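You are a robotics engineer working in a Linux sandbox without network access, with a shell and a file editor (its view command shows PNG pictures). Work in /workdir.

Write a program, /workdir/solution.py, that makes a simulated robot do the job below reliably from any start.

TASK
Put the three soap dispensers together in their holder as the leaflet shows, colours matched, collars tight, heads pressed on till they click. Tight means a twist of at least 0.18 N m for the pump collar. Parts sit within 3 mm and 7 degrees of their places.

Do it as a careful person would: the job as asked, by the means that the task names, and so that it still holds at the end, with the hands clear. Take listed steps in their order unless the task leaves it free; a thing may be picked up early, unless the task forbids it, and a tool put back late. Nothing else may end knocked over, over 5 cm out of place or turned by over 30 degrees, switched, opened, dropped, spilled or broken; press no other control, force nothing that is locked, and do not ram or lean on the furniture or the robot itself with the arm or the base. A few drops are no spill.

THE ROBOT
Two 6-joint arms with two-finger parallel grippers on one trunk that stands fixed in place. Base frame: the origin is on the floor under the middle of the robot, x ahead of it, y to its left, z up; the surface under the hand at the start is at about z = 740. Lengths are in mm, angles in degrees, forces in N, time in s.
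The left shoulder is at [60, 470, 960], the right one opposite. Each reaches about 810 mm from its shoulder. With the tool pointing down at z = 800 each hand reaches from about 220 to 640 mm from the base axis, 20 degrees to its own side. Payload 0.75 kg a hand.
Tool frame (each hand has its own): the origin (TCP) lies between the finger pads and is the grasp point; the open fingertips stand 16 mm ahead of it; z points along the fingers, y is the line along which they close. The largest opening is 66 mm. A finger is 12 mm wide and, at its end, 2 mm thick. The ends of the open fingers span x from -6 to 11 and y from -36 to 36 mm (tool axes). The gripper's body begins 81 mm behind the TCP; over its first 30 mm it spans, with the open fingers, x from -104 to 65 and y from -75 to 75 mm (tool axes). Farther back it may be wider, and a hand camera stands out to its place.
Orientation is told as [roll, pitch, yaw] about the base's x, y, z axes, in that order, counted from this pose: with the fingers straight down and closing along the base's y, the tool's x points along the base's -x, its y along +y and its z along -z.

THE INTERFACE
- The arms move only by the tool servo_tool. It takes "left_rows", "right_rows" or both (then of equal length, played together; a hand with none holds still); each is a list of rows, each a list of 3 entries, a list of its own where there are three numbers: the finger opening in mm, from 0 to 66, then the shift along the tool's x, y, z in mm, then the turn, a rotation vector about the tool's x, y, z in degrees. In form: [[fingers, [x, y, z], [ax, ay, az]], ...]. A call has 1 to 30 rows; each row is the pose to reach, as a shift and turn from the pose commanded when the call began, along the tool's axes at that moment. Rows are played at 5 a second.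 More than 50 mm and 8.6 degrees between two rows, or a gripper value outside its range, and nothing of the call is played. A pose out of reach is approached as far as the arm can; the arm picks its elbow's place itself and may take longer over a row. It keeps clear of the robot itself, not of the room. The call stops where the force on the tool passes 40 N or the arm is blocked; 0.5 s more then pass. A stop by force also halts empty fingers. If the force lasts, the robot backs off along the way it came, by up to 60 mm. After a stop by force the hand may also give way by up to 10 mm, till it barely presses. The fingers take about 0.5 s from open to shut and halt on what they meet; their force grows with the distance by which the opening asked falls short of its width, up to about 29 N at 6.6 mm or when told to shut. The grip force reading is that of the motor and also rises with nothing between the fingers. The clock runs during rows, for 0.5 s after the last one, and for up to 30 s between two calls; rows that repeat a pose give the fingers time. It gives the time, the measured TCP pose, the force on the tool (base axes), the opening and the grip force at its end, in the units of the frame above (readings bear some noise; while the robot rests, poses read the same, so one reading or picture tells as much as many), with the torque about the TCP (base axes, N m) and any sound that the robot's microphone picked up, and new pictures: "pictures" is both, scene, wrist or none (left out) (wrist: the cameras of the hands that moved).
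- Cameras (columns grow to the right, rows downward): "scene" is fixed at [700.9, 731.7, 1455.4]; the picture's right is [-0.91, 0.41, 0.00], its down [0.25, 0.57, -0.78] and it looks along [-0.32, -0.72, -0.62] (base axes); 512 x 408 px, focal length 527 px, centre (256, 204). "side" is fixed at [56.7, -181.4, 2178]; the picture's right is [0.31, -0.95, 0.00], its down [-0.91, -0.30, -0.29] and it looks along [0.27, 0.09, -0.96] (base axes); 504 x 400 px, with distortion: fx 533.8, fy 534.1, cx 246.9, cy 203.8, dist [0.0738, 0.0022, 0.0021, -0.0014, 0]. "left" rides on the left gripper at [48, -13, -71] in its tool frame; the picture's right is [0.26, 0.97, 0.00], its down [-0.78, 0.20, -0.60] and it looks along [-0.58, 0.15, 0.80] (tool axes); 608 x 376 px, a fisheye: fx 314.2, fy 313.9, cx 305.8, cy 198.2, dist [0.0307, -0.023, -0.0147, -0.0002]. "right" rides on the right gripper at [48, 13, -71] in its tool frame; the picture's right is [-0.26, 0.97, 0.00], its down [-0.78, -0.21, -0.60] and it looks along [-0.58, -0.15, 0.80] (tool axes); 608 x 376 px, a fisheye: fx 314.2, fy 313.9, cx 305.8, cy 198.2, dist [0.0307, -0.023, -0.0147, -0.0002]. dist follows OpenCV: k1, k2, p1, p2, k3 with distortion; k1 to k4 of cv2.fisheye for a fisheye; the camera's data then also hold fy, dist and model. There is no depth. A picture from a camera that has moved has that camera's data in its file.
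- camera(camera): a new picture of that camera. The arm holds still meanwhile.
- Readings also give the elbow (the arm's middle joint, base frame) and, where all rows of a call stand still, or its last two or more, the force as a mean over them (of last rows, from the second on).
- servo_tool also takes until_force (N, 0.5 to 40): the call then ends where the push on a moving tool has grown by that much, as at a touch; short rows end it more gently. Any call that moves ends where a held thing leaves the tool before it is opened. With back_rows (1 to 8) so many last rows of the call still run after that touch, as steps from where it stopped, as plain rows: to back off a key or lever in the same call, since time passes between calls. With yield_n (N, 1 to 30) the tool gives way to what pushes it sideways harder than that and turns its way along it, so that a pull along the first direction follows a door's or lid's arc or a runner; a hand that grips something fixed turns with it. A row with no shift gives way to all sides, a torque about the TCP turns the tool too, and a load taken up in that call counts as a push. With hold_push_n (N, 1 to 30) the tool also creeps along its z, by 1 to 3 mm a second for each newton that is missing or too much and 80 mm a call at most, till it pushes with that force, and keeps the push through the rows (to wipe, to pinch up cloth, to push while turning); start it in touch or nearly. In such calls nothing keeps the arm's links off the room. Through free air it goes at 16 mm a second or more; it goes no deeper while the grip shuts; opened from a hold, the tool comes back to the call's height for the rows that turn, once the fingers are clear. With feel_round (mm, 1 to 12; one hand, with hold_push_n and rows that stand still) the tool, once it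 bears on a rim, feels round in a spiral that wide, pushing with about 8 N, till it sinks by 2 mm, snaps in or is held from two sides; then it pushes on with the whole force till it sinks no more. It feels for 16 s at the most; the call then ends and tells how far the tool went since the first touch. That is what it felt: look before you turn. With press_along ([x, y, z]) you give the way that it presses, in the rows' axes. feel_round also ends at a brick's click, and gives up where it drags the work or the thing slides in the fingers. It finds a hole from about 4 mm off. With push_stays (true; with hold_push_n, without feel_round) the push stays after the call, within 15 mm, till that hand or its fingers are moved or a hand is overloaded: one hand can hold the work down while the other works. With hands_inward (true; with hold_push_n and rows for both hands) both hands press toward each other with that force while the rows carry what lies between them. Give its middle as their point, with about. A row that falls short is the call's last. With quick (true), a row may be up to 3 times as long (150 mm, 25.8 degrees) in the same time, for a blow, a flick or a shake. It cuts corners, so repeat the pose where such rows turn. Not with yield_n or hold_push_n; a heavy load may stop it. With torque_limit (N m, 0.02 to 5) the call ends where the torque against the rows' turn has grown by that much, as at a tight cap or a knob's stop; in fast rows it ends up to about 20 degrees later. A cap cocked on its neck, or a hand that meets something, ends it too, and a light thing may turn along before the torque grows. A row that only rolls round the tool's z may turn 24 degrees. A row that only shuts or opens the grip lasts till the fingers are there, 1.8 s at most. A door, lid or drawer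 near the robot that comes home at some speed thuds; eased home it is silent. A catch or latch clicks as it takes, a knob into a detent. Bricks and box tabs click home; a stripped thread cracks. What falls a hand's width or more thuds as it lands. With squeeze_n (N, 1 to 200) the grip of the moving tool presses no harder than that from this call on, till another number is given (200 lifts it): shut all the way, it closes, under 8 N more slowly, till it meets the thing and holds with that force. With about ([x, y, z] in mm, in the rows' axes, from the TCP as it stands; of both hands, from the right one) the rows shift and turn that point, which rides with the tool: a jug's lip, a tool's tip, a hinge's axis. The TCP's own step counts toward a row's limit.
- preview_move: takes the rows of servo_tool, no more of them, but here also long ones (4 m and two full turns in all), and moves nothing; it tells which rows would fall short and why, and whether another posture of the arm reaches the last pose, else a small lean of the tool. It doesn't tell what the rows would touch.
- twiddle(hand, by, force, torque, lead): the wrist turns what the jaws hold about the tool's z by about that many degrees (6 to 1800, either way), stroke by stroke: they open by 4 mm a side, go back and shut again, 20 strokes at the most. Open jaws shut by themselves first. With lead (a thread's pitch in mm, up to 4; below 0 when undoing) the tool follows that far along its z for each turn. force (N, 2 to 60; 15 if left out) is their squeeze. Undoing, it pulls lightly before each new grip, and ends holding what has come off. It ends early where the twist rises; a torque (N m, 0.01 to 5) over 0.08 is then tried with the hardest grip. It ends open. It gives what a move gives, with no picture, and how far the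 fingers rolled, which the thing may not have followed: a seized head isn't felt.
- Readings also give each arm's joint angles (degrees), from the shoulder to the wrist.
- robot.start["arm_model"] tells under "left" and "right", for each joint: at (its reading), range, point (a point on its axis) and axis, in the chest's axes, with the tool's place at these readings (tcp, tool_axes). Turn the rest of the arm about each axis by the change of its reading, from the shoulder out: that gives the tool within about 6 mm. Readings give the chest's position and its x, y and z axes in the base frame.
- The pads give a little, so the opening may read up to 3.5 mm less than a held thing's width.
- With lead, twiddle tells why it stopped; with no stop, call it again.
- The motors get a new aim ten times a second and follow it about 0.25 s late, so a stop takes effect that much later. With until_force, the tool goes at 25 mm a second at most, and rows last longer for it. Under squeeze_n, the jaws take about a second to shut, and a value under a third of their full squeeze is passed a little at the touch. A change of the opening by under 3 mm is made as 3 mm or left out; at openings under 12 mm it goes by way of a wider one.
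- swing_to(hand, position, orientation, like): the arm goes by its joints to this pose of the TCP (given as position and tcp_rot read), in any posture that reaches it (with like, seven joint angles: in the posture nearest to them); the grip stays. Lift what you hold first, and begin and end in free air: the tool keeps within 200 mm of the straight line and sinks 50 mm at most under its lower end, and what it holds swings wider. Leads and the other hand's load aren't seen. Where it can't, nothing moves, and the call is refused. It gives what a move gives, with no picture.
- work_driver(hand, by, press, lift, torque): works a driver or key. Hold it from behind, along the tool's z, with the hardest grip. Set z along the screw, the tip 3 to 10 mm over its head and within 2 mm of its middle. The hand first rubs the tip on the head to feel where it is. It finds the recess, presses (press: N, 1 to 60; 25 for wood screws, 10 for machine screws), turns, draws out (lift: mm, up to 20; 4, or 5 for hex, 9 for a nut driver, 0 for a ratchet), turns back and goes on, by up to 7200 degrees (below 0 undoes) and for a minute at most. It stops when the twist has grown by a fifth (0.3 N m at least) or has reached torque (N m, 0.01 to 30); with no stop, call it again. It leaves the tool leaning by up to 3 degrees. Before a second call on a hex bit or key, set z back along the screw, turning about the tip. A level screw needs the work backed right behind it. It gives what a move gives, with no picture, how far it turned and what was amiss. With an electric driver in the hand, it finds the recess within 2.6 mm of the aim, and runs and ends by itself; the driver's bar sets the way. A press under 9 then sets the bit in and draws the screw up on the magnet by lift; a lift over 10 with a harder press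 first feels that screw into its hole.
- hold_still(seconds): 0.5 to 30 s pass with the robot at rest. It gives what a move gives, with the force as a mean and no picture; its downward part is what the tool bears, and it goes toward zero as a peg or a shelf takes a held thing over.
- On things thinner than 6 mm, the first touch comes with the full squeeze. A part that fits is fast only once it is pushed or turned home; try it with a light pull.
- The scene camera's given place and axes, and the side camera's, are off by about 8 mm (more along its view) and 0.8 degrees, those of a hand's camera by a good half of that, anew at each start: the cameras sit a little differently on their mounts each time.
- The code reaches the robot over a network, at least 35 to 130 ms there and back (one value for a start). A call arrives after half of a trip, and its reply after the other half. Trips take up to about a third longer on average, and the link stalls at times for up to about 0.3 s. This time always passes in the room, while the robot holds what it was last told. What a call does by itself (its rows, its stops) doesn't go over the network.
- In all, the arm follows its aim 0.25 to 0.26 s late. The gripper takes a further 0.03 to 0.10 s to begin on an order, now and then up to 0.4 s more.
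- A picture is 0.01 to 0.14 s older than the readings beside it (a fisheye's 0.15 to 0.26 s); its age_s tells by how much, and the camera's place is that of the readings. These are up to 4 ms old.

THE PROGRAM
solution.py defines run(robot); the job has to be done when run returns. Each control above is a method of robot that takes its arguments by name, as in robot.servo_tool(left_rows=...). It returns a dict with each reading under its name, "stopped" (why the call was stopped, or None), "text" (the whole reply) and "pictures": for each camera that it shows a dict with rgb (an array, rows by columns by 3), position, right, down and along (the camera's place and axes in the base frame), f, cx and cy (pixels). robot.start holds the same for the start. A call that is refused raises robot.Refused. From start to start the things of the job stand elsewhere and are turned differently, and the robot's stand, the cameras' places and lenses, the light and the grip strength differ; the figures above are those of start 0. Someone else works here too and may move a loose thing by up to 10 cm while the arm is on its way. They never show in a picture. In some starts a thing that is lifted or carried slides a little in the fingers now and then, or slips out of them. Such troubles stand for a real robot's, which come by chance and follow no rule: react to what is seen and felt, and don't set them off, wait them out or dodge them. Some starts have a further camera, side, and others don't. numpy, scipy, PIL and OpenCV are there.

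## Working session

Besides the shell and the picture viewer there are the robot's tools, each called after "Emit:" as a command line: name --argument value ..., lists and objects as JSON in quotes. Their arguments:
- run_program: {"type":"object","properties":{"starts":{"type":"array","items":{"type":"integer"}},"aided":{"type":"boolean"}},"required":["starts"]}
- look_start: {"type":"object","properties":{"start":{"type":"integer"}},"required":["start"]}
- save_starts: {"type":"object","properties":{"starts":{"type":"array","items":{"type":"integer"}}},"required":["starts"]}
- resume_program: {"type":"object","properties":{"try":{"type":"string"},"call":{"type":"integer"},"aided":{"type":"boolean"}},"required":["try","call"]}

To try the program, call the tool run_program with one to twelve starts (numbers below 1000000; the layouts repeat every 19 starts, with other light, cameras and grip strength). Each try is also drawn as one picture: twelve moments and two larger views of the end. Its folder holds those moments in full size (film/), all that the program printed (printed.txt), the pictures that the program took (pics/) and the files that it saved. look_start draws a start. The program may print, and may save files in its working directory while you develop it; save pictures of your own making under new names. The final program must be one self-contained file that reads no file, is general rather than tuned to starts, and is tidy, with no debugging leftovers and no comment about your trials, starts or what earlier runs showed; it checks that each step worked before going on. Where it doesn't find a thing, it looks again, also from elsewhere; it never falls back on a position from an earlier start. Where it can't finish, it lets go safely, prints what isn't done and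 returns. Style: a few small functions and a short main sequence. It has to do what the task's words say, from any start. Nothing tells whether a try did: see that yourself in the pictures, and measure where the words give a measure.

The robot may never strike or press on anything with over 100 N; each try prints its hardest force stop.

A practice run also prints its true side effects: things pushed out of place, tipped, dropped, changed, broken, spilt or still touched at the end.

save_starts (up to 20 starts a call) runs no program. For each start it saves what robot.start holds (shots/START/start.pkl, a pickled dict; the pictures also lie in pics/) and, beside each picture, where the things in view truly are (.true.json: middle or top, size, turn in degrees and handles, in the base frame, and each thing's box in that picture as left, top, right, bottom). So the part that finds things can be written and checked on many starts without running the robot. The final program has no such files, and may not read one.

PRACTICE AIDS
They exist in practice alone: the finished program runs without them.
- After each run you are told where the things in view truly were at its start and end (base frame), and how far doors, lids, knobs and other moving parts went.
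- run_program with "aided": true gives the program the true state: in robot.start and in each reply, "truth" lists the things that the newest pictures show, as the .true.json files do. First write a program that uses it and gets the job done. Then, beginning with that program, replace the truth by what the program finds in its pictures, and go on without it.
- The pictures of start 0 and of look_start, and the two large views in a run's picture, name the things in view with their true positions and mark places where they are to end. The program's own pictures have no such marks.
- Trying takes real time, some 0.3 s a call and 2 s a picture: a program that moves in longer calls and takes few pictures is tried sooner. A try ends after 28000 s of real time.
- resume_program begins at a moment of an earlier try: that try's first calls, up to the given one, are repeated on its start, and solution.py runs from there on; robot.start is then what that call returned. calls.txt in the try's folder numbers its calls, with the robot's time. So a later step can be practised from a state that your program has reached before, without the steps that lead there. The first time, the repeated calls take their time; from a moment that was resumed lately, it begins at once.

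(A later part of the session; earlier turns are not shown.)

Emit:
run_program --starts '[1,4,6,8,11,12,14,15]' --aided true

```text
start 1: the program crashed; ended at 883 s after 572 calls; force stops 6, the hardest at 60 N; side effects: ds rinse is still touched; ds collar2 is still touched; picture: runs/021_start1/film.png
truly, at the start (base frame, mm): cream holder middle [500.0, -125.0, 757.0], turned 78.0 degrees; orange bottle middle [455.0, 263.0, 785.0], turned -67.0 degrees; pump insert middle [532.0, -309.0, 803.0], turned 94.0 degrees; orange name plate middle [345.0, 127.0, 761.0], turned -94.0 degrees; green bottle middle [459.0, 78.0, 785.0], turned -8.0 degrees; pump insert middle [535.0, -354.0, 803.0], turned 94.0 degrees; green name plate middle [356.0, 258.0, 761.0], turned -94.0 degrees; blue bottle middle [538.0, 231.0, 785.0], turned -82.0 degrees; pump insert middle [538.0, -399.0, 803.0], turned 94.0 degrees; blue name plate middle [350.0, 192.0, 761.0], turned -94.0 degrees; pump collar middle [310.0, -521.0, 748.0], turned -143.0 degrees; orange pump head middle [271.0, -155.0, 749.0], turned -2.0 degrees; pump collar middle [264.0, -322.0, 748.0], turned 180.0 degrees; green pump head middle [342.0, -9.0, 749.0], turned 92.0 degrees; pump collar middle [351.0, -243.0, 748.0], turned -83.0 degrees; blue pump head middle [280.0, -224.0, 749.0], turned 97.0 degrees
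truly, at the end (base frame, mm): cream holder middle [363.0, -80.0, 757.0], turned 172.0 degrees; orange bottle middle [441.0, -105.0, 795.0], turned -8.0 degrees; pump insert middle [281.0, -82.0, 821.0], turned 146.0 degrees; orange name plate middle [345.0, 127.0, 761.0], turned -94.0 degrees; green bottle middle [356.0, -237.0, 785.0], turned -106.0 degrees; pump insert middle [441.0, -105.0, 821.0], turned 113.0 degrees; green name plate middle [356.0, 258.0, 761.0], turned -94.0 degrees; blue bottle middle [281.0, -82.0, 795.0], turned 172.0 degrees; pump insert middle [356.0, -237.0, 811.0], turned 120.0 degrees; blue name plate middle [350.0, 192.0, 761.0], turned -94.0 degrees; pump collar middle [441.0, -105.0, 837.0], turned -94.0 degrees; orange pump head middle [371.0, -332.0, 749.0], turned -32.0 degrees; pump collar middle [264.0, -322.0, 748.0], turned 180.0 degrees; green pump head middle [430.0, 152.0, 749.0], turned 74.0 degrees; pump collar middle [356.0, -237.0, 837.0], turned -75.0 degrees; blue pump head middle [280.0, -224.0, 749.0], turned 97.0 degrees
Traceback (most recent call last):
  File "solution.py", line 1319, in run
    let_go(bench)
    ~~~~~~^^^^^^^
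  File "solution.py", line 1298, in let_go
    set_down(bench, arm, arm.load.pose)
    ~~~~~~~~^^^^^^^^^^^^^^^^^^^^^^^^^^^
  File "solution.py", line 1105, in set_down
    travel(bench, arm, raised(goal @ arm.grip, 30))
    ~~~~~~^^^^^^^^^^^^^^^^^^^^^^^^^^^^^^^^^^^^^^^^^
  File "solution.py", line 931, in travel
    arm.move(*way, goal)
    ~~~~~~~~^^^^^^^^^^^^
  File "solution.py", line 244, in move
    self.play(aims + 2 * aims[-1:])
    ~~~~~~~~~^^^^^^^^^^^^^^^^^^^^^^
  File "solution.py", line 217, in play
    raise Trouble(f"the {self.side} arm stopped: {reply['stopped'] or 'out of reach'}")
<run_path>.Trouble: the right arm stopped: stopped in row 8 (right hand): the force on the tool passed its limit at 56 N (the readings are from after the stop); the commanded pose is now the measured one

start 4: the program ran to its end; ended at 1701 s after 1119 calls; force stops 0; side effects: none; picture: runs/021_start4/film.png
truly, at the start (base frame, mm): cream holder middle [472.0, 11.0, 757.0], turned -93.0 degrees; orange bottle middle [598.0, 33.0, 785.0], turned 133.0 degrees; pump insert middle [519.0, -185.0, 803.0], turned 67.0 degrees; orange name plate middle [384.0, 209.0, 761.0], turned -92.0 degrees; green bottle middle [545.0, 274.0, 785.0], turned 38.0 degrees; pump insert middle [501.0, -226.0, 803.0], turned 67.0 degrees; green name plate middle [389.0, 341.0, 761.0], turned -92.0 degrees; blue bottle middle [305.0, 309.0, 785.0], turned 154.0 degrees; pump insert middle [484.0, -268.0, 803.0], turned 67.0 degrees; blue name plate middle [386.0, 275.0, 761.0], turned -92.0 degrees; pump collar middle [383.0, -300.0, 748.0], turned -171.0 degrees; orange pump head middle [630.0, -234.0, 749.0], turned -111.0 degrees; pump collar middle [622.0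, -60.0, 748.0], turned 61.0 degrees; green pump head middle [590.0, -410.0, 749.0], turned -24.0 degrees; pump collar middle [324.0, 14.0, 748.0], turned -155.0 degrees; blue pump head middle [375.0, -179.0, 749.0], turned 54.0 degrees
truly, at the end (base frame, mm): cream holder middle [372.0, -116.0, 757.0], turned -89.0 degrees; orange bottle middle [385.0, -36.0, 795.0], turned 91.0 degrees; pump insert middle [385.0, -36.0, 821.0], turned 80.0 degrees; orange name plate middle [332.0, -36.0, 767.0], turned -89.0 degrees; green bottle middle [385.0, -116.0, 795.0], turned 2.0 degrees; pump insert middle [385.0, -115.0, 821.0], turned 98.0 degrees; green name plate middle [334.0, -116.0, 767.0], turned 91.0 degrees; blue bottle middle [387.0, -196.0, 795.0], turned 1.0 degrees; pump insert middle [386.0, -195.0, 821.0], turned 96.0 degrees; blue name plate middle [335.0, -196.0, 767.0], turned -89.0 degrees; pump collar middle [385.0, -116.0, 837.0], turned -172.0 degrees; orange pump head middle [374.0, -36.0, 872.0], turned -91.0 degrees; pump collar middle [387.0, -196.0, 837.0], turned -163.0 degrees; green pump head middle [374.0, -115.0, 872.0], turned -90.0 degrees; pump collar middle [385.0, -36.0, 837.0], turned -174.0 degrees; blue pump head middle [375.0, -196.0, 872.0], turned -89.0 degrees
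Not done: nothing

start 6: the program ran to its end; ended at 1478 s after 960 calls; force stops 0; side effects: none; picture: runs/021_start6/film.png
truly, at the start (base frame, mm): cream holder middle [509.0, -95.0, 757.0], turned -119.0 degrees; orange bottle middle [477.0, 108.0, 785.0], turned 19.0 degrees; pump insert middle [563.0, -287.0, 803.0], turned 87.0 degrees; orange name plate middle [346.0, 113.0, 761.0], turned -77.0 degrees; green bottle middle [418.0, 368.0, 785.0], turned 10.0 degrees; pump insert middle [560.0, -332.0, 803.0], turned 87.0 degrees; green name plate middle [316.0, 242.0, 761.0], turned -77.0 degrees; blue bottle middle [550.0, 203.0, 785.0], turned -172.0 degrees; pump insert middle [557.0, -377.0, 803.0], turned 87.0 degrees; blue name plate middle [331.0, 177.0, 761.0], turned -77.0 degrees; pump collar middle [454.0, -412.0, 748.0], turned 128.0 degrees; orange pump head middle [366.0, -298.0, 749.0], turned -137.0 degrees; pump collar middle [391.0, -504.0, 748.0], turned -27.0 degrees; green pump head middle [399.0, -425.0, 749.0], turned 173.0 degrees; pump collar middle [468.0, -508.0, 748.0], turned -119.0 degrees; blue pump head middle [395.0, -360.0, 749.0], turned 87.0 degrees
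truly, at the end (base frame, mm): cream holder middle [425.0, -173.0, 757.0], turned -158.0 degrees; orange bottle middle [505.0, -156.0, 795.0], turned -68.0 degrees; pump insert middle [505.0, -156.0, 821.0], turned 114.0 degrees; orange name plate middle [485.0, -108.0, 767.0], turned -158.0 degrees; green bottle middle [430.0, -186.0, 795.0], turned -68.0 degrees; pump insert middle [430.0, -187.0, 821.0], turned 121.0 degrees; green name plate middle [410.0, -138.0, 767.0], turned 23.0 degrees; blue bottle middle [355.0, -217.0, 795.0], turned -158.0 degrees; pump insert middle [355.0, -217.0, 821.0], turned 110.0 degrees; blue name plate middle [336.0, -168.0, 767.0], turned 23.0 degrees; pump collar middle [355.0, -217.0, 837.0], turned 145.0 degrees; orange pump head middle [501.0, -146.0, 871.0], turned -158.0 degrees; pump collar middle [430.0, -186.0, 837.0], turned 2.0 degrees; green pump head middle [427.0, -176.0, 872.0], turned -161.0 degrees; pump collar middle [505.0, -156.0, 837.0], turned -88.0 degrees; blue pump head middle [351.0, -207.0, 872.0], turned -157.0 degrees
Not done: nothing

start 8: the program crashed; ended at 810 s after 533 calls; force stops 0; side effects: ds rinse is still touched; ds collar2 is still touched; picture: runs/021_start8/film.png
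truly, at the start (base frame, mm): cream holder middle [415.0, -134.0, 757.0], turned -105.0 degrees; orange bottle middle [579.0, -143.0, 785.0], turned 111.0 degrees; pump insert middle [460.0, -321.0, 803.0], turned 87.0 degrees; orange name plate middle [269.0, -19.0, 761.0], turned -97.0 degrees; green bottle middle [525.0, 88.0, 785.0], turned -89.0 degrees; pump insert middle [458.0, -366.0, 803.0], turned 87.0 degrees; green name plate middle [285.0, 112.0, 761.0], turned -97.0 degrees; blue bottle middle [481.0, 325.0, 785.0], turned 134.0 degrees; pump insert middle [456.0, -411.0, 803.0], turned 87.0 degrees; blue name plate middle [277.0, 46.0, 761.0], turned -97.0 degrees; pump collar middle [452.0, -476.0, 748.0], turned -90.0 degrees; orange pump head middle [307.0, -411.0, 749.0], turned -80.0 degrees; pump collar middle [291.0, -229.0, 748.0], turned 26.0 degrees; green pump head middle [573.0, -296.0, 749.0], turned 27.0 degrees; pump collar middle [664.0, -384.0, 748.0], turned 5.0 degrees; blue pump head middle [361.0, -472.0, 749.0], turned 135.0 degrees
truly, at the end (base frame, mm): cream holder middle [376.0, -121.0, 757.0], turned -91.0 degrees; orange bottle middle [391.0, -41.0, 795.0], turned 179.0 degrees; pump insert middle [391.0, -41.0, 821.0], turned 134.0 degrees; orange name plate middle [269.0, -19.0, 761.0], turned -97.0 degrees; green bottle middle [677.0, -381.0, 785.0], turned -116.0 degrees; pump insert middle [677.0, -381.0, 811.0], turned 84.0 degrees; green name plate middle [285.0, 112.0, 761.0], turned -97.0 degrees; blue bottle middle [388.0, -204.0, 797.0], turned -1.0 degrees; pump insert middle [388.0, -208.0, 823.0], turned 118.0 degrees; blue name plate middle [277.0, 46.0, 761.0], turned -97.0 degrees; pump collar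 middle [452.0, -476.0, 748.0], turned -90.0 degrees; orange pump head middle [307.0, -411.0, 749.0], turned -80.0 degrees; pump collar middle [391.0, -41.0, 837.0], turned 95.0 degrees; green pump head middle [573.0, -296.0, 749.0], turned 27.0 degrees; pump collar middle [676.0, -381.0, 836.0], turned 16.0 degrees; blue pump head middle [361.0, -472.0, 749.0], turned 135.0 degrees
Traceback (most recent call last):
  File "solution.py", line 1319, in run
    let_go(bench)
    ~~~~~~^^^^^^^
  File "solution.py", line 1298, in let_go
    set_down(bench, arm, arm.load.pose)
    ~~~~~~~~^^^^^^^^^^^^^^^^^^^^^^^^^^^
  File "solution.py", line 1106, in set_down
    check_grip(arm, [arm.look()])
    ~~~~~~~~~~^^^^^^^^^^^^^^^^^^^
  File "solution.py", line 1067, in check_grip
    raise Trouble(f"the {arm.load.name} is not seen in the fingers")
<run_path>.Trouble: the collar (green) is not seen in the fingers

start 11: the program ran to its end; ended at 1180 s after 647 calls; force stops 0; side effects: none; picture: runs/021_start11/film.png
truly, at the start (base frame, mm): cream holder middle [509.0, 85.0, 757.0], turned -112.0 degrees; orange bottle middle [426.0, 293.0, 785.0], turned -143.0 degrees; pump insert middle [466.0, -143.0, 803.0], turned 106.0 degrees; orange name plate middle [298.0, 131.0, 761.0], turned -99.0 degrees; green bottle middle [507.0, 383.0, 785.0], turned 62.0 degrees; pump insert middle [479.0, -186.0, 803.0], turned 106.0 degrees; green name plate middle [319.0, 261.0, 761.0], turned -99.0 degrees; blue bottle middle [298.0, 455.0, 785.0], turned -12.0 degrees; pump insert middle [491.0, -230.0, 803.0], turned 106.0 degrees; blue name plate middle [308.0, 196.0, 761.0], turned -99.0 degrees; pump collar middle [347.0, -274.0, 748.0], turned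 -29.0 degrees; orange pump head middle [278.0, -259.0, 749.0], turned -154.0 degrees; pump collar middle [271.0, -161.0, 748.0], turned 21.0 degrees; green pump head middle [369.0, -177.0, 749.0], turned -123.0 degrees; pump collar middle [577.0, -169.0, 748.0], turned 28.0 degrees; blue pump head middle [690.0, -285.0, 749.0], turned 24.0 degrees
truly, at the end (base frame, mm): cream holder middle [350.0, -119.0, 757.0], turned -89.0 degrees; orange bottle middle [364.0, -38.0, 795.0], turned -179.0 degrees; pump insert middle [365.0, -118.0, 821.0], turned 109.0 degrees; orange name plate middle [298.0, 131.0, 761.0], turned -99.0 degrees; green bottle middle [365.0, -118.0, 795.0], turned -179.0 degrees; pump insert middle [478.0, -193.0, 803.0], turned 107.0 degrees; green name plate middle [319.0, 261.0, 761.0], turned -99.0 degrees; blue bottle middle [365.0, -199.0, 795.0], turned -180.0 degrees; pump insert middle [364.0, -38.0, 821.0], turned 135.0 degrees; blue name plate middle [308.0, 196.0, 761.0], turned -99.0 degrees; pump collar middle [357.0, -279.0, 748.0], turned -28.0 degrees; orange pump head middle [300.0, -309.0, 749.0], turned 165.0 degrees; pump collar middle [416.0, -281.0, 748.0], turned -34.0 degrees; green pump head middle [468.0, -320.0, 749.0], turned -91.0 degrees; pump collar middle [577.0, -169.0, 748.0], turned 28.0 degrees; blue pump head middle [690.0, -285.0, 749.0], turned 24.0 degrees
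Not done: pump insert (blue), collar (orange), collar (green), collar (blue), pump head (orange), pump head (green), pump head (blue), name plate (orange), name plate (green), name plate (blue)

start 12: the program ran to its end; ended at 1582 s after 1009 calls; force stops 0; side effects: none; picture: runs/021_start12/film.png
truly, at the start (base frame, mm): cream holder middle [489.0, 23.0, 757.0], turned -88.0 degrees; orange bottle middle [532.0, 261.0, 785.0], turned 53.0 degrees; pump insert middle [498.0, -198.0, 803.0], turned 100.0 degrees; orange name plate middle [326.0, 223.0, 761.0], turned -91.0 degrees; green bottle middle [636.0, 433.0, 785.0], turned 145.0 degrees; pump insert middle [506.0, -243.0, 803.0], turned 100.0 degrees; green name plate middle [327.0, 355.0, 761.0], turned -91.0 degrees; blue bottle middle [340.0, 106.0, 785.0], turned 47.0 degrees; pump insert middle [514.0, -287.0, 803.0], turned 100.0 degrees; blue name plate middle [327.0, 289.0, 761.0], turned -91.0 degrees; pump collar middle [407.0, -191.0, 748.0], turned -26.0 degrees; orange pump head middle [416.0, -367.0, 749.0], turned 179.0 degrees; pump collar middle [415.0, -274.0, 748.0], turned 163.0 degrees; green pump head middle [610.0, -76.0, 749.0], turned -34.0 degrees; pump collar middle [523.0, -437.0, 748.0], turned -33.0 degrees; blue pump head middle [744.0, -273.0, 749.0], turned 177.0 degrees
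truly, at the end (base frame, mm): cream holder middle [346.0, -48.0, 757.0], turned -91.0 degrees; orange bottle middle [360.0, 31.0, 795.0], turned -1.0 degrees; pump insert middle [361.0, 31.0, 821.0], turned 134.0 degrees; orange name plate middle [309.0, 32.0, 767.0], turned 89.0 degrees; green bottle middle [359.0, -48.0, 795.0], turned 89.0 degrees; pump insert middle [359.0, -47.0, 821.0], turned 135.0 degrees; green name plate middle [308.0, -48.0, 767.0], turned 89.0 degrees; blue bottle middle [359.0, -128.0, 795.0], turned -91.0 degrees; pump insert middle [359.0, -128.0, 821.0], turned 117.0 degrees; blue name plate middle [306.0, -127.0, 767.0], turned 90.0 degrees; pump collar middle [360.0, 31.0, 837.0], turned 26.0 degrees; orange pump head middle [350.0, 31.0, 872.0], turned -91.0 degrees; pump collar middle [359.0, -128.0, 837.0], turned 175.0 degrees; green pump head middle [349.0, -46.0, 872.0], turned -95.0 degrees; pump collar middle [359.0, -48.0, 837.0], turned 22.0 degrees; blue pump head middle [348.0, -127.0, 871.0], turned -92.0 degrees
Not done: nothing

start 14: the program ran to its end; ended at 1753 s after 1127 calls; force stops 0; side effects: none; picture: runs/021_start14/film.png
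truly, at the start (base frame, mm): cream holder middle [482.0, 20.0, 757.0], turned -85.0 degrees; orange bottle middle [614.0, 79.0, 785.0], turned -146.0 degrees; pump insert middle [479.0, -163.0, 803.0], turned 100.0 degrees; orange name plate middle [471.0, 261.0, 761.0], turned -98.0 degrees; green bottle middle [703.0, 360.0, 785.0], turned 110.0 degrees; pump insert middle [486.0, -208.0, 803.0], turned 100.0 degrees; green name plate middle [489.0, 392.0, 761.0], turned -98.0 degrees; blue bottle middle [617.0, -9.0, 785.0], turned -4.0 degrees; pump insert middle [494.0, -252.0, 803.0], turned 100.0 degrees; blue name plate middle [480.0, 327.0, 761.0], turned -98.0 degrees; pump collar middle [588.0, -276.0, 748.0], turned 46.0 degrees; orange pump head middle [311.0, -363.0, 749.0], turned 4.0 degrees; pump collar middle [384.0, -170.0, 748.0], turned 119.0 degrees; green pump head middle [593.0, -107.0, 749.0], turned -126.0 degrees; pump collar middle [613.0, -344.0, 748.0], turned -63.0 degrees; blue pump head middle [339.0, -26.0, 749.0], turned -124.0 degrees
truly, at the end (base frame, mm): cream holder middle [362.0, -119.0, 757.0], turned -80.0 degrees; orange bottle middle [361.0, -39.0, 795.0], turned -170.0 degrees; pump insert middle [361.0, -39.0, 821.0], turned 128.0 degrees; orange name plate middle [311.0, -46.0, 767.0], turned -80.0 degrees; green bottle middle [375.0, -116.0, 795.0], turned 10.0 degrees; pump insert middle [376.0, -116.0, 821.0], turned 124.0 degrees; green name plate middle [324.0, -126.0, 767.0], turned 100.0 degrees; blue bottle middle [389.0, -196.0, 795.0], turned 10.0 degrees; pump insert middle [389.0, -195.0, 821.0], turned 109.0 degrees; blue name plate middle [338.0, -204.0, 767.0], turned 100.0 degrees; pump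 collar middle [375.0, -116.0, 837.0], turned 66.0 degrees; orange pump head middle [350.0, -40.0, 872.0], turned -81.0 degrees; pump collar middle [361.0, -39.0, 837.0], turned 159.0 degrees; green pump head middle [365.0, -117.0, 872.0], turned -82.0 degrees; pump collar middle [389.0, -196.0, 837.0], turned -44.0 degrees; blue pump head middle [379.0, -197.0, 873.0], turned -79.0 degrees
Not done: nothing

start 15: the program crashed; ended at 1531 s after 941 calls; force stops 0; side effects: ds head rinse is still touched; picture: runs/021_start15/film.png
truly, at the start (base frame, mm): cream holder middle [432.0, 74.0, 757.0], turned 174.0 degrees; orange bottle middle [516.0, 388.0, 785.0], turned -10.0 degrees; pump insert middle [505.0, -181.0, 803.0], turned 73.0 degrees; orange name plate middle [385.0, 193.0, 761.0], turned -89.0 degrees; green bottle middle [573.0, 230.0, 785.0], turned 79.0 degrees; pump insert middle [492.0, -224.0, 803.0], turned 73.0 degrees; green name plate middle [383.0, 325.0, 761.0], turned -89.0 degrees; blue bottle middle [330.0, -41.0, 785.0], turned 14.0 degrees; pump insert middle [478.0, -267.0, 803.0], turned 73.0 degrees; blue name plate middle [384.0, 259.0, 761.0], turned -89.0 degrees; pump collar middle [621.0, 52.0, 748.0], turned 3.0 degrees; orange pump head middle [375.0, -210.0, 749.0], turned -136.0 degrees; pump collar middle [393.0, -112.0, 748.0], turned -119.0 degrees; green pump head middle [411.0, -30.0, 749.0], turned -112.0 degrees; pump collar middle [616.0, -68.0, 748.0], turned -62.0 degrees; blue pump head middle [626.0, -293.0, 749.0], turned -46.0 degrees
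truly, at the end (base frame, mm): cream holder middle [365.0, -118.0, 757.0], turned -92.0 degrees; orange bottle middle [382.0, -38.0, 795.0], turned -92.0 degrees; pump insert middle [376.0, -198.0, 821.0], turned 87.0 degrees; orange name plate middle [385.0, 193.0, 761.0], turned -89.0 degrees; green bottle middle [376.0, -119.0, 796.0], turned -2.0 degrees; pump insert middle [382.0, -38.0, 821.0], turned 102.0 degrees; green name plate middle [383.0, 325.0, 761.0], turned -89.0 degrees; blue bottle middle [377.0, -198.0, 795.0], turned -1.0 degrees; pump insert middle [374.0, -118.0, 822.0], turned 84.0 degrees; blue name plate middle [384.0, 259.0, 761.0], turned -89.0 degrees; pump collar middle [377.0, -198.0, 837.0], turned -123.0 degrees; orange pump head middle [371.0, -39.0, 872.0], turned -84.0 degrees; pump collar middle [382.0, -38.0, 837.0], turned 26.0 degrees; green pump head middle [361.0, -117.0, 873.0], turned -90.0 degrees; pump collar middle [374.0, -118.0, 838.0], turned -37.0 degrees; blue pump head middle [626.0, -293.0, 749.0], turned -46.0 degrees
Traceback (most recent call last):
  File "solution.py", line 202, in send
    return self.read(self.robot.servo_tool(**{f"{self.side}_rows": rows}, **options))
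                     ~~~~~~~~~~~~~~~~~~~~~^^^^^^^^^^^^^^^^^^^^^^^^^^^^^^^^^^^^^^^^^^
  File "solution.py", line 1333, in call
    s.n+=1; r=getattr(s._r,name)(**kw); s._dump(name,kw,r); s.last=r; return r
              ~~~~~~~~~~~~~~~~~~^^^^^^
Refused: row 1 steps farther than a row can; nothing moved

The above exception was the direct cause of the following exception:

Traceback (most recent call last):
  File "solution.py", line 1319, in run
    let_go(bench)
    ~~~~~~^^^^^^^
  File "solution.py", line 1298, in let_go
    set_down(bench, arm, arm.load.pose)
    ~~~~~~~~^^^^^^^^^^^^^^^^^^^^^^^^^^^
  File "solution.py", line 1105, in set_down
    travel(bench, arm, raised(goal @ arm.grip, 30))
    ~~~~~~^^^^^^^^^^^^^^^^^^^^^^^^^^^^^^^^^^^^^^^^^
  File "solution.py", line 931, in travel
    arm.move(*way, goal)
    ~~~~~~~~^^^^^^^^^^^^
  File "solution.py", line 244, in move
    self.play(aims + 2 * aims[-1:])
    ~~~~~~~~~^^^^^^^^^^^^^^^^^^^^^^
  File "solution.py", line 213, in play
    reply = self.send(twist(inv(poses[0]) @ poses[1:]))
  File "solution.py", line 204, in send
    raise Trouble(f"the {self.side} arm refused a move: {refusal}") from refusal
<run_path>.Trouble: the left arm refused a move: row 1 steps farther than a row can; nothing moved
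```

```bash
cd /workdir && ls && wc -l src/*.py
```

```text
__pycache__
dev
pics
runs
shots
solution.py
src
start0
v
   90 src/a_geom.py
  196 src/b_arm.py
   69 src/c_shape.py
   98 src/d_parts.py
  171 src/e_view.py
   51 src/f_calib.py
   49 src/g_find.py
  128 src/h_bench.py
  184 src/i_plan.py
  211 src/j_skill.py
   74 src/k_main.py
 1321 total
```

```bash
cd /workdir && cat src/a_geom.py src/b_arm.py src/c_shape.py src/d_parts.py
```

```text
"""Put three soap dispensers together in their holder.

The arms calibrate themselves against the holder, find every part by fitting its shape to the
hand cameras' pictures, and follow the leaflet: bottles, inserts, collars, heads, name plates.
Lengths are in mm, angles in degrees, poses are 4 x 4 matrices in the base frame.
"""
import copy
import functools
import itertools

import cv2
import numpy as np
from numpy.linalg import inv, norm
from scipy import ndimage
from scipy.optimize import least_squares
from scipy.spatial import ConvexHull
from scipy.spatial.transform import Rotation

TABLE_Z = 740.0
TABLE_MIDDLE, TABLE_HALF = np.array([520, 0]), np.array([310, 700])
TABLE_COLOUR = np.array([100, 64, 63], np.float32)
PLATFORM_X, PLATFORM_Z = 185.0, 836.0  # front edge of the stand that bears the arms
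UP = np.array([0.0, 0.0, 1.0])


class Trouble(Exception):
    """A step did not work."""


def altered(original, **changes):
    changed = copy.copy(original)
    vars(changed).update(changes)
    return changed


# ---------------------------------------------------------------- geometry

def shift(x=0.0, y=0.0, z=0.0):
    pose = np.eye(4)
    pose[:3, 3] = x, y, z
    return pose


def turn(axis, degrees):
    """The turn about 'x', 'y' or 'z', for one angle or an array of them."""
    angle = np.radians(degrees)
    i, j = {"x": (1, 2), "y": (2, 0), "z": (0, 1)}[axis]
    pose = np.tile(np.eye(4), np.shape(angle) + (1, 1))
    pose[..., i, i] = pose[..., j, j] = np.cos(angle)
    pose[..., j, i], pose[..., i, j] = np.sin(angle), -np.sin(angle)
    return pose


def from_twist(numbers):
    pose = shift(*numbers[:3])
    pose[:3, :3] = cv2.Rodrigues(np.radians(numbers[3:]))[0]
    return pose


def twist(pose):
    """Shift and rotation vector of a pose."""
    rotation = Rotation.from_matrix(pose[..., :3, :3]).as_rotvec(degrees=True)
    return np.concatenate([pose[..., :3, 3], rotation], -1)


def place(pose, points):
    return np.asarray(points) @ pose[:3, :3].T + pose[:3, 3]


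def unit(vectors):
    return vectors / (norm(vectors, axis=-1, keepdims=True) + 1e-12)


def wrap(degrees, period=360.0):
    return (degrees + period / 2) % period - period / 2


def heading(vector):
    return np.degrees(np.arctan2(vector[..., 1], vector[..., 0]))


def lean(pose):
    """Angle between a pose's z and the vertical line."""
    return np.degrees(np.arccos(np.minimum(abs(pose[..., 2, 2]), 1)))


def raised(pose, height):
    return shift(z=height) @ pose


# ---------------------------------------------------------------- arms

JOINT_AXES = "zyyzyz"
LINKS = np.array([[0, 0, 0], [59.55, 0, 300], [0, 0, 300], [0, 0, 0], [0, 0, 0], [0, 0, 199.8]])
JOINT_RANGE = np.array([[-120, -35, 29, -80, 18, -168], [120, 68, 155, 80, 121, 168]])
STIFFNESS = np.array([43, 265, 227, 10.4, 37.1, 10.4]) * 1000 * np.pi / 180  # N mm per degree
FRICTION = np.array([0.35, 0.7, 0.4, 0.12, 0.05, 0.3])  # how far the joints trail their aims
STEERING = np.array([0.3, 0, 0, 1, 1, 0])  # the joints that answer best to small changes
DOWN = turn("y", 180)
OPEN = 66.0


def link_frames(shoulder, joints):
    frame, frames = shift(*shoulder), []
    for k, axis in enumerate(JOINT_AXES):
        frame = frame @ turn(axis, joints[..., k]) @ shift(*LINKS[k])
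        frames.append(frame)
    return frames


def solve_joints(shoulder, pose):
    """Joint angles for one tool pose or many, elbow up; NaN where it is out of reach."""
    wrist = pose[..., :3, 3] - LINKS[5, 2] * pose[..., :3, 2] - shoulder
    span, upper, fore = norm(wrist, axis=-1), norm(LINKS[1]), LINKS[2, 2]
    crank = np.arctan2(LINKS[1, 0], LINKS[1, 2])
    with np.errstate(invalid="ignore"):
        elbow = np.arccos((span ** 2 - upper ** 2 - fore ** 2) / (2 * upper * fore)) + crank
        rise = np.arccos((span ** 2 + upper ** 2 - fore ** 2) / (2 * upper * span)) + crank
    lift = np.arccos(wrist[..., 2] / span) - rise
    forearm = turn("z", heading(wrist)) @ turn("y", np.degrees(lift + elbow))
    hand = np.swapaxes(forearm, -1, -2) @ pose
    bend = np.arccos(np.clip(hand[..., 2, 2], -1, 1))
    roll = np.arctan2(hand[..., 2, 1], -hand[..., 2, 0])
    return np.stack([heading(wrist), np.degrees(lift), np.degrees(elbow),
                     heading(hand[..., :, 2]), np.degrees(bend), np.degrees(roll)], -1)


def sag(joints):
    """How far the joints give under the arm's own weight."""
    upper, fore = np.sin(np.radians([joints[..., 1:2] + 11, joints[..., 1:2] + joints[..., 2:3]]))
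    return upper * [0, 1, 0, 0, 0, 0] + fore * [0, 0.5, 0.67, 0, 0, 0]


def in_range(joints, slack=0.0):
    return ((joints > JOINT_RANGE[0] - slack) & (joints < JOINT_RANGE[1] + slack)).all(-1)


class Arm:
    """One arm, moved in true poses: joint offsets, friction and softness are allowed for."""

    def __init__(self, robot, side):
        self.robot, self.side = robot, side
        start = robot.start
        self.shoulder = np.add(start["chest position"], start["arm_model"][side]["point"][1])
        self.offsets = np.zeros(6)
        self.opening, self.load, self.grip = OPEN, None, None
        self.gains = np.ones(3, np.float32)
        self.read(start)
        self.rest()
        self.eye = self.nominal_eye = inv(self.reading) @ camera_pose(start["pictures"][side])

    def forward(self, joints):
        return link_frames(self.shoulder, joints)[-1]

    def solve(self, pose):
        return solve_joints(self.shoulder, pose)

    @property
    def joints(self):
        return self.motors + self.offsets

    @property
    def aim(self):
        return self.motor_aim + self.offsets

    @property
    def pose(self):
        return self.forward(self.joints)

    def carried(self, tool):
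        return [self.load.at(tool @ inv(self.grip))] if self.load else []

    def read(self, reply):
        roll, pitch, yaw = reply[f"{self.side}_tcp_rot"]
        self.reading = (shift(*reply[f"{self.side}_position"])
                        @ turn("z", yaw) @ turn("y", pitch) @ turn("x", roll) @ DOWN)
        self.motors = self.solve(self.reading)
        self.width = reply[f"{self.side}_gripper_width"]
        self.force = np.array(reply[f"{self.side}_wrist_force"])
        self.torque = np.array(reply[f"{self.side}_torque"])
        self.heard = reply.get("heard", "")
        return reply

    def rest(self):
        """Take it that the arm aims at where it stands, as it does after a stop."""
        self.motor_aim, self.lead = self.motors, np.zeros(6)

    def levers(self, joints, tip=np.eye(4)):
        """How far a point of the tool shifts for a radian of each joint."""
        frames = link_frames(self.shoulder, joints)
        pivots = [shift(*self.shoulder)] + frames[:-1]
        return np.array([np.cross(pivot[:3, "xyz".index(axis)], (frames[-1] @ tip - pivot)[:3, 3])
                         for pivot, axis in zip(pivots, JOINT_AXES)])

    def give(self, joints, force):
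        """How far beyond these angles the motors must aim for the tool to push with a force."""
        return self.levers(joints) @ force / STIFFNESS

    def send(self, steps, **options):
        rows = [[self.opening, step[:3], step[3:]] for step in steps.tolist()]
        try:
            return self.read(self.robot.servo_tool(**{f"{self.side}_rows": rows}, **options))
        except self.robot.Refused as refusal:
            raise Trouble(f"the {self.side} arm refused a move: {refusal}") from refusal

    def play(self, aims):
        """Aim at these joint angles, row by row."""
        if np.isnan(aims).any():
            raise Trouble(f"out of the {self.side} arm's reach")
        for first in range(0, len(aims), 30):
            motors = np.array([self.aim, *aims[first:first + 30]]) - self.offsets
            poses = self.forward(motors - sag(motors))
            reply = self.send(twist(inv(poses[0]) @ poses[1:]))
            self.motor_aim = motors[-1]
            if reply["stopped"] or "out of reach" in reply["text"]:
                self.rest()
                raise Trouble(f"the {self.side} arm stopped: {reply['stopped'] or 'out of reach'}")

    def line(self, start, goal, speed):
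        """Joint angles, one set a row, that take the tool straight to the goal and ease it in."""
        first, last = self.solve(start), self.solve(goal)
        if np.isnan(first + last).any():
            raise Trouble(f"out of the {self.side} arm's reach")
        for count in itertools.count(3):
            share = np.linspace(0, 1, count + 1)[:, None]
            share = share ** 2 * (3 - 2 * share)
            swung = first + share * (last - first)
            poses = self.forward(swung)
            poses[:, :3, 3] = start[:3, 3] + share * (goal - start)[:3, 3]
            path = self.solve(poses) if in_range(self.solve(poses), 8).all() else swung
            steps = twist(inv(self.forward(path[:-1])) @ self.forward(path[1:]))
            if norm(steps[:, :3], axis=1).max() < speed / 5 and norm(steps[:, 3:], axis=1).max() < 7:
                return path

    def move(self, *goals, speed=190.0):
        """Go through poses in free air, leading each joint by its friction, and learn from where it ends."""
        legs = [self.line(start, goal, speed)[1:] for start, goal in zip((self.pose,) + goals, goals)
                if not np.allclose(start, goal)]
        path, aims = np.concatenate([[self.joints]] + legs), [self.joints + self.lead]
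        for before, joints in zip(path, path[1:]):
            change = np.clip(2 * (joints - before), -0.7 * FRICTION, 0.7 * FRICTION)
            self.lead = np.clip(self.lead + change, -FRICTION, FRICTION)
            aims.append(joints + self.lead)
        self.play(aims + 2 * aims[-1:])
        self.motor_aim = self.motor_aim + 0.25 * np.clip(self.joints - path[-1], -1.5, 1.5)

    def glide(self, goal, way=-UP, steer=0.5, patience=0):
        """Creep along a way to the goal, steering onto its line by the wrist, unless something holds the tool up."""
        tip, lag = inv(self.grip) if self.load else PAD, 0.0
        for _ in range(60):
            error = ((goal - self.pose) @ tip)[:3, 3]
            ahead = error @ way
            patience -= ahead < 0.8
            say("    g", ahead, error - ahead * way, lag, self.force)
            if lag > 6 or ahead < 0.8 and (patience < 0 or norm(error - ahead * way) < 0.6):
                if steer: say("   glided", 0, ahead, norm(error - ahead * way), lag)
                return
            pace = np.clip(ahead / 4, 1.5, 5) * (ahead >= 0.8)
            levers = STEERING[:, None] * self.levers(self.joints, tip) @ (np.eye(3) - np.outer(way, way))
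            swerve = STEERING * (levers @ np.linalg.solve(levers.T @ levers + 1600 * np.eye(3), error))
            aim = self.solve(shift(*pace * way) @ self.forward(self.aim)) + steer * np.degrees(swerve)
            self.play([(self.aim + 3 * aim) / 4, aim])
            advance = ahead - ((goal - self.pose) @ tip)[:3, 3] @ way
            lag = max(0, lag + pace - 2 * advance)

    def fingers(self, opening):
        self.opening = float(min(opening, OPEN))
        self.send(np.zeros((3, 6)))

    def look(self):
        return View(self, self.send(np.zeros((1, 6)), pictures="wrist")["pictures"][self.side])

    def lookout(self, bearing, reach, tilt, roll):
        """A pose high over the table; the bearing counts toward the other arm."""
        inward = 1 if self.side == "right" else -1
        return (shift(*self.shoulder[:2], TABLE_Z + 260) @ turn("z", inward * bearing) @ shift(reach)
                @ turn("y", -tilt) @ turn("x", inward * roll / 3) @ turn("z", inward * roll) @ DOWN)


def camera_pose(picture):
    pose = shift(*picture["position"])
    axes = np.column_stack([picture["right"], picture["down"], picture["along"]])
    pose[:3, :3] = Rotation.from_matrix(axes).as_matrix()
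    return pose


# ---------------------------------------------------------------- shapes

def block(xs, ys, zs, bevel=0.0):
    corners = np.array(list(itertools.product(xs, ys, zs)), float)
    inward = np.sign(corners.mean(0) - corners) * bevel
    return np.concatenate([corners + inward * (1 - axis) for axis in np.eye(3)])


def lathe(*profile):
    """The corners of a round solid, from pairs of radius and height."""
    return np.concatenate([turn("z", np.arange(0, 360, 15))[:, :3, :3] @ [r, 0, z] for r, z in profile])


def rectangle(x0, x1, y0, y1, z):
    return np.array([[x0, y0, z], [x1, y0, z], [x1, y1, z], [x0, y1, z]], float)


def edge_marks(start, end, outward, face, other_face, spacing):
    count = int(np.ceil(norm(end - start) / spacing))
    return [[start + (end - start) * (k + 0.5) / count, unit(end - start), outward, face, other_face]
            for k in range(count)]


class Shape:
    """Convex solids, with marks along their edges.

    A mark holds a point, the edge's direction, the way out of the solid and the two faces' normals.
    A shape with rims is known in pictures by these outlines of its top faces, any other by its silhouette.
    """

    def __init__(self, *solids, rims=(), spacing=4.0):
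        self.solids, marks, rim_marks = [], [], []
        for corners in solids:
            hull = ConvexHull(corners)
            self.solids.append(np.unique(hull.equations.round(5), axis=0))
            for one, neighbours in enumerate(hull.neighbors):
                for other in neighbours[neighbours > one]:
                    faces = hull.equations[[one, other], :3]
                    if faces[0] @ faces[1] < 0.9999:
                        ends = corners[np.intersect1d(hull.simplices[one], hull.simplices[other])]
                        marks += edge_marks(*ends, faces.sum(0), *faces, spacing)
        for rim in rims:
            for start, end in zip(rim, np.roll(rim, -1, 0)):
                rim_marks += edge_marks(start, end, np.cross(end - start, UP), UP, 0 * UP, spacing)
        self.corners = np.unique(np.concatenate(solids), axis=0)
        self.points = np.concatenate([np.array(marks)[:, 0], self.corners])
        self.marks, self.rimmed = np.array(rim_marks or marks), bool(rims)
        self.middle = (self.points.min(0) + self.points.max(0)) / 2
        self.radius = norm(self.points - self.middle, axis=1).max()

    def above(self, level):
        """The same shape, known in pictures only by its marks above a level."""
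        return altered(self, marks=self.marks[self.marks[:, 0, 2] >= level])

    def distance(self, points):
        return np.min([(planes[:, :3] @ points.T + planes[:, 3:]).max(0) for planes in self.solids], 0)

    def hides(self, eye, points, margin):
        """Which points lie behind the solids, grown by the margin, as seen from the eye."""
        hidden, rays = np.zeros(len(points), bool), points - eye
        near = norm(np.cross(unit(rays), self.middle - eye), axis=1) < self.radius + margin + 1
        for planes in self.solids if near.any() else []:
            slope = planes[:, :3] @ rays[near].T + 1e-9
            share = (margin - planes[:, 3] - planes[:, :3] @ eye)[:, None] / slope
            enters = np.where(slope < 0, share, 0).max(0, initial=0)
            hidden[near] |= enters < np.where(slope > 0, share, 1).min(0, initial=1)
        return hidden


# ---------------------------------------------------------------- the parts and the hands

POCKETS = {"orange": -80, "green": 0, "blue": 80}
HOLDER = Shape(
    block((-125, 125), (-22, 50), (0, 34)), block((-125, 125), (-50, 50), (0, 22)),
    rims=[rectangle(-125, 125, -22, 50, 34), rectangle(-125, 125, -50, -21, 22)]
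    + [rectangle(x - 26.75, x + 26.75, -13, 40.5, 34)[::-1] for x in POCKETS.values()]
    + [rectangle(x - 23.15, x + 23.15, -42.2, -34.2, 22)[::-1] for x in POCKETS.values()], spacing=7)
BOTTLE = Shape(block((-24.8, 24.8), (-24.8, 24.8), (0, 72), 2.3), lathe((13, 70), (13, 89.7)))
INSERT = Shape(lathe((2.4, 0), (2.4, 35)), lathe((2.4, 31), (7.7, 42.5), (7.7, 71)),
               lathe((12.7, 70.5), (12.7, 72)), lathe((6.5, 71), (6.5, 85.3)), lathe((3.3, 85), (3.3, 101.7)))
COLLAR = Shape(lathe((17.1, 0), (17.1, 17)), rims=[lathe((17.1, 17)), lathe((7.1, 17))[::-1]], spacing=3)
SPOUT = block((-4.2, 4.2), (-33.3, 0), (11.4, 18), 0.8)
HEAD = Shape(lathe((11.9, 0), (11.9, 17.7), (10.4, 19.2)), SPOUT, spacing=2.5)
PLATE = Shape(block((-21.85, 21.85), (-2.85, 2.85), (0.15, 33.85), 0.6), spacing=2.5)
RACK = Shape(block((-73, 73), (-21, 21), (0, 81)), block((-79, 79), (-38, 38), (0, 7)), spacing=8)
STAND = Shape(block((-99, 99), (-20, 20), (0, 14)), spacing=8)
PERIODS = {HOLDER: 360, BOTTLE: 90, INSERT: 15, COLLAR: 15, HEAD: 360, PLATE: 180}  # of their symmetry

WEDGE = np.concatenate([rectangle(-1.6, 8.4, -0.1, 1.7, 15.6), rectangle(-30.4, 24.4, 8, 37.1, -65)])
KNUCKLE = block((0, 34), (-2, 33), (-70, -44), 5)
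FINGERS = {side: Shape(WEDGE * [1, side, 1], KNUCKLE * [1, side, 1]) for side in (1, -1)}
PALM = Shape(block((-18, 22), (-76, 76), (-86, -60)), block((-28, 36), (-38, 38), (-220, -80)),
             block((-109, 0), (-24, 24), (-132, -82)), block((30, 66), (-25, 25), (-92, -68)), spacing=8)
FINGERTIPS = Shape(*[(WEDGE + [0, OPEN / 2, 0]) * [1, side, 1] for side in (1, -1)], spacing=2).above(-32)


class Thing:
    def __init__(self, shape, pose=None, colour=None, name=None):
        self.shape, self.pose, self.colour, self.name = shape, pose, colour, name

    @property
    def middle(self):
        return place(self.pose, self.shape.middle)

    def at(self, pose):
        return Thing(self.shape, pose, self.colour, self.name)

    def gap(self, others, enough=30.0):
        """The distance to the nearest of the other things, up to what is enough."""
        for other in others:
            if norm(self.middle - other.middle) < self.shape.radius + other.shape.radius + enough:
                between = inv(other.pose) @ self.pose
                enough = min(enough, other.shape.distance(place(between, self.shape.points)).min(),
                             self.shape.distance(place(inv(between), other.shape.points)).min())
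        return enough


PLATFORM = Thing(Shape(block((0, PLATFORM_X), (-620, 620), (TABLE_Z, PLATFORM_Z)), spacing=20), np.eye(4))


def fingers_at(tool, width):
    return [Thing(shape, tool @ shift(y=side * width / 2)) for side, shape in FINGERS.items()]


def hand_at(tool, width):
    return fingers_at(tool, width) + [Thing(PALM, tool)]


PAD = shift(2.5, 0, 10)  # where the fingers bear on a part


def grips(height, width, yaws, tilts, cost=0.0, spot=(0, 0)):
    """Ways to hold a part: the tool's pose in its frame, the width between the fingers and a cost."""
    return [(shift(*spot, height) @ turn("z", yaw) @ turn("y", -tilt) @ DOWN @ inv(PAD), width, cost + (tilt / 25) ** 2)
            for yaw in yaws for tilt in tilts]


def clear_of(solid, holds):
    thing = Thing(Shape(solid), np.eye(4))
    return [hold for hold in holds if thing.gap(fingers_at(*hold[:2])) > -0.5]


MAKESHIFT = 8.0  # a grip that costs this much will move a part, but not fit it
ROUND = range(0, 360, 15)
GRIPS = {
    BOTTLE: grips(58, 50, range(0, 360, 90), range(-40, 61, 10)) + grips(82, 26, ROUND, range(0, 51, 10), 2),
    INSERT: grips(83, 13, ROUND, range(0, 61, 10)),
    COLLAR: grips(9.5, 34, ROUND, range(0, 51, 10)),
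    HEAD: clear_of(SPOUT, grips(10.5, 24, range(0, 360, 10), range(0, 51, 10)))
    + grips(13.5, 45, (0, 180), range(0, 51, 10), MAKESHIFT, (0, -10.7)),
    PLATE: grips(27, 44, (90, 270), range(-50, 51, 5)),
    HOLDER: [hold for x in (-40, 40) for hold in grips(21, 26.5, (90, 270), range(-30, 31, 10), 0, (x, 14))],
}
SLOT_GRIPS = [grip for grip, _, _ in GRIPS[PLATE] if grip[1, 2] > (0.4 if grip[2, 0] < 0 else 0.55)]  # clear of the pumps
SEATS = {BOTTLE: (13.75, 10), INSERT: (13.75, 30), COLLAR: (13.75, 88), HEAD: (13.75, 122), PLATE: (-38.2, 10)}
DEPTHS = {BOTTLE: 24, INSERT: 71, COLLAR: 45, HEAD: 11, PLATE: 12}  # of the straight way into the seat
NAMES = {BOTTLE: "bottle", INSERT: "pump insert", COLLAR: "collar", HEAD: "pump head", PLATE: "name plate"}


class Part(Thing):
    def __init__(self, shape, bay):
        super().__init__(shape, None, "white" if shape in (INSERT, COLLAR) else bay, f"{NAMES[shape]} ({bay})")
        self.bay, self.seat = bay, shift(POCKETS[bay], *SEATS[shape])
        self.placed = self.done = False
        self.mishaps = 0
```

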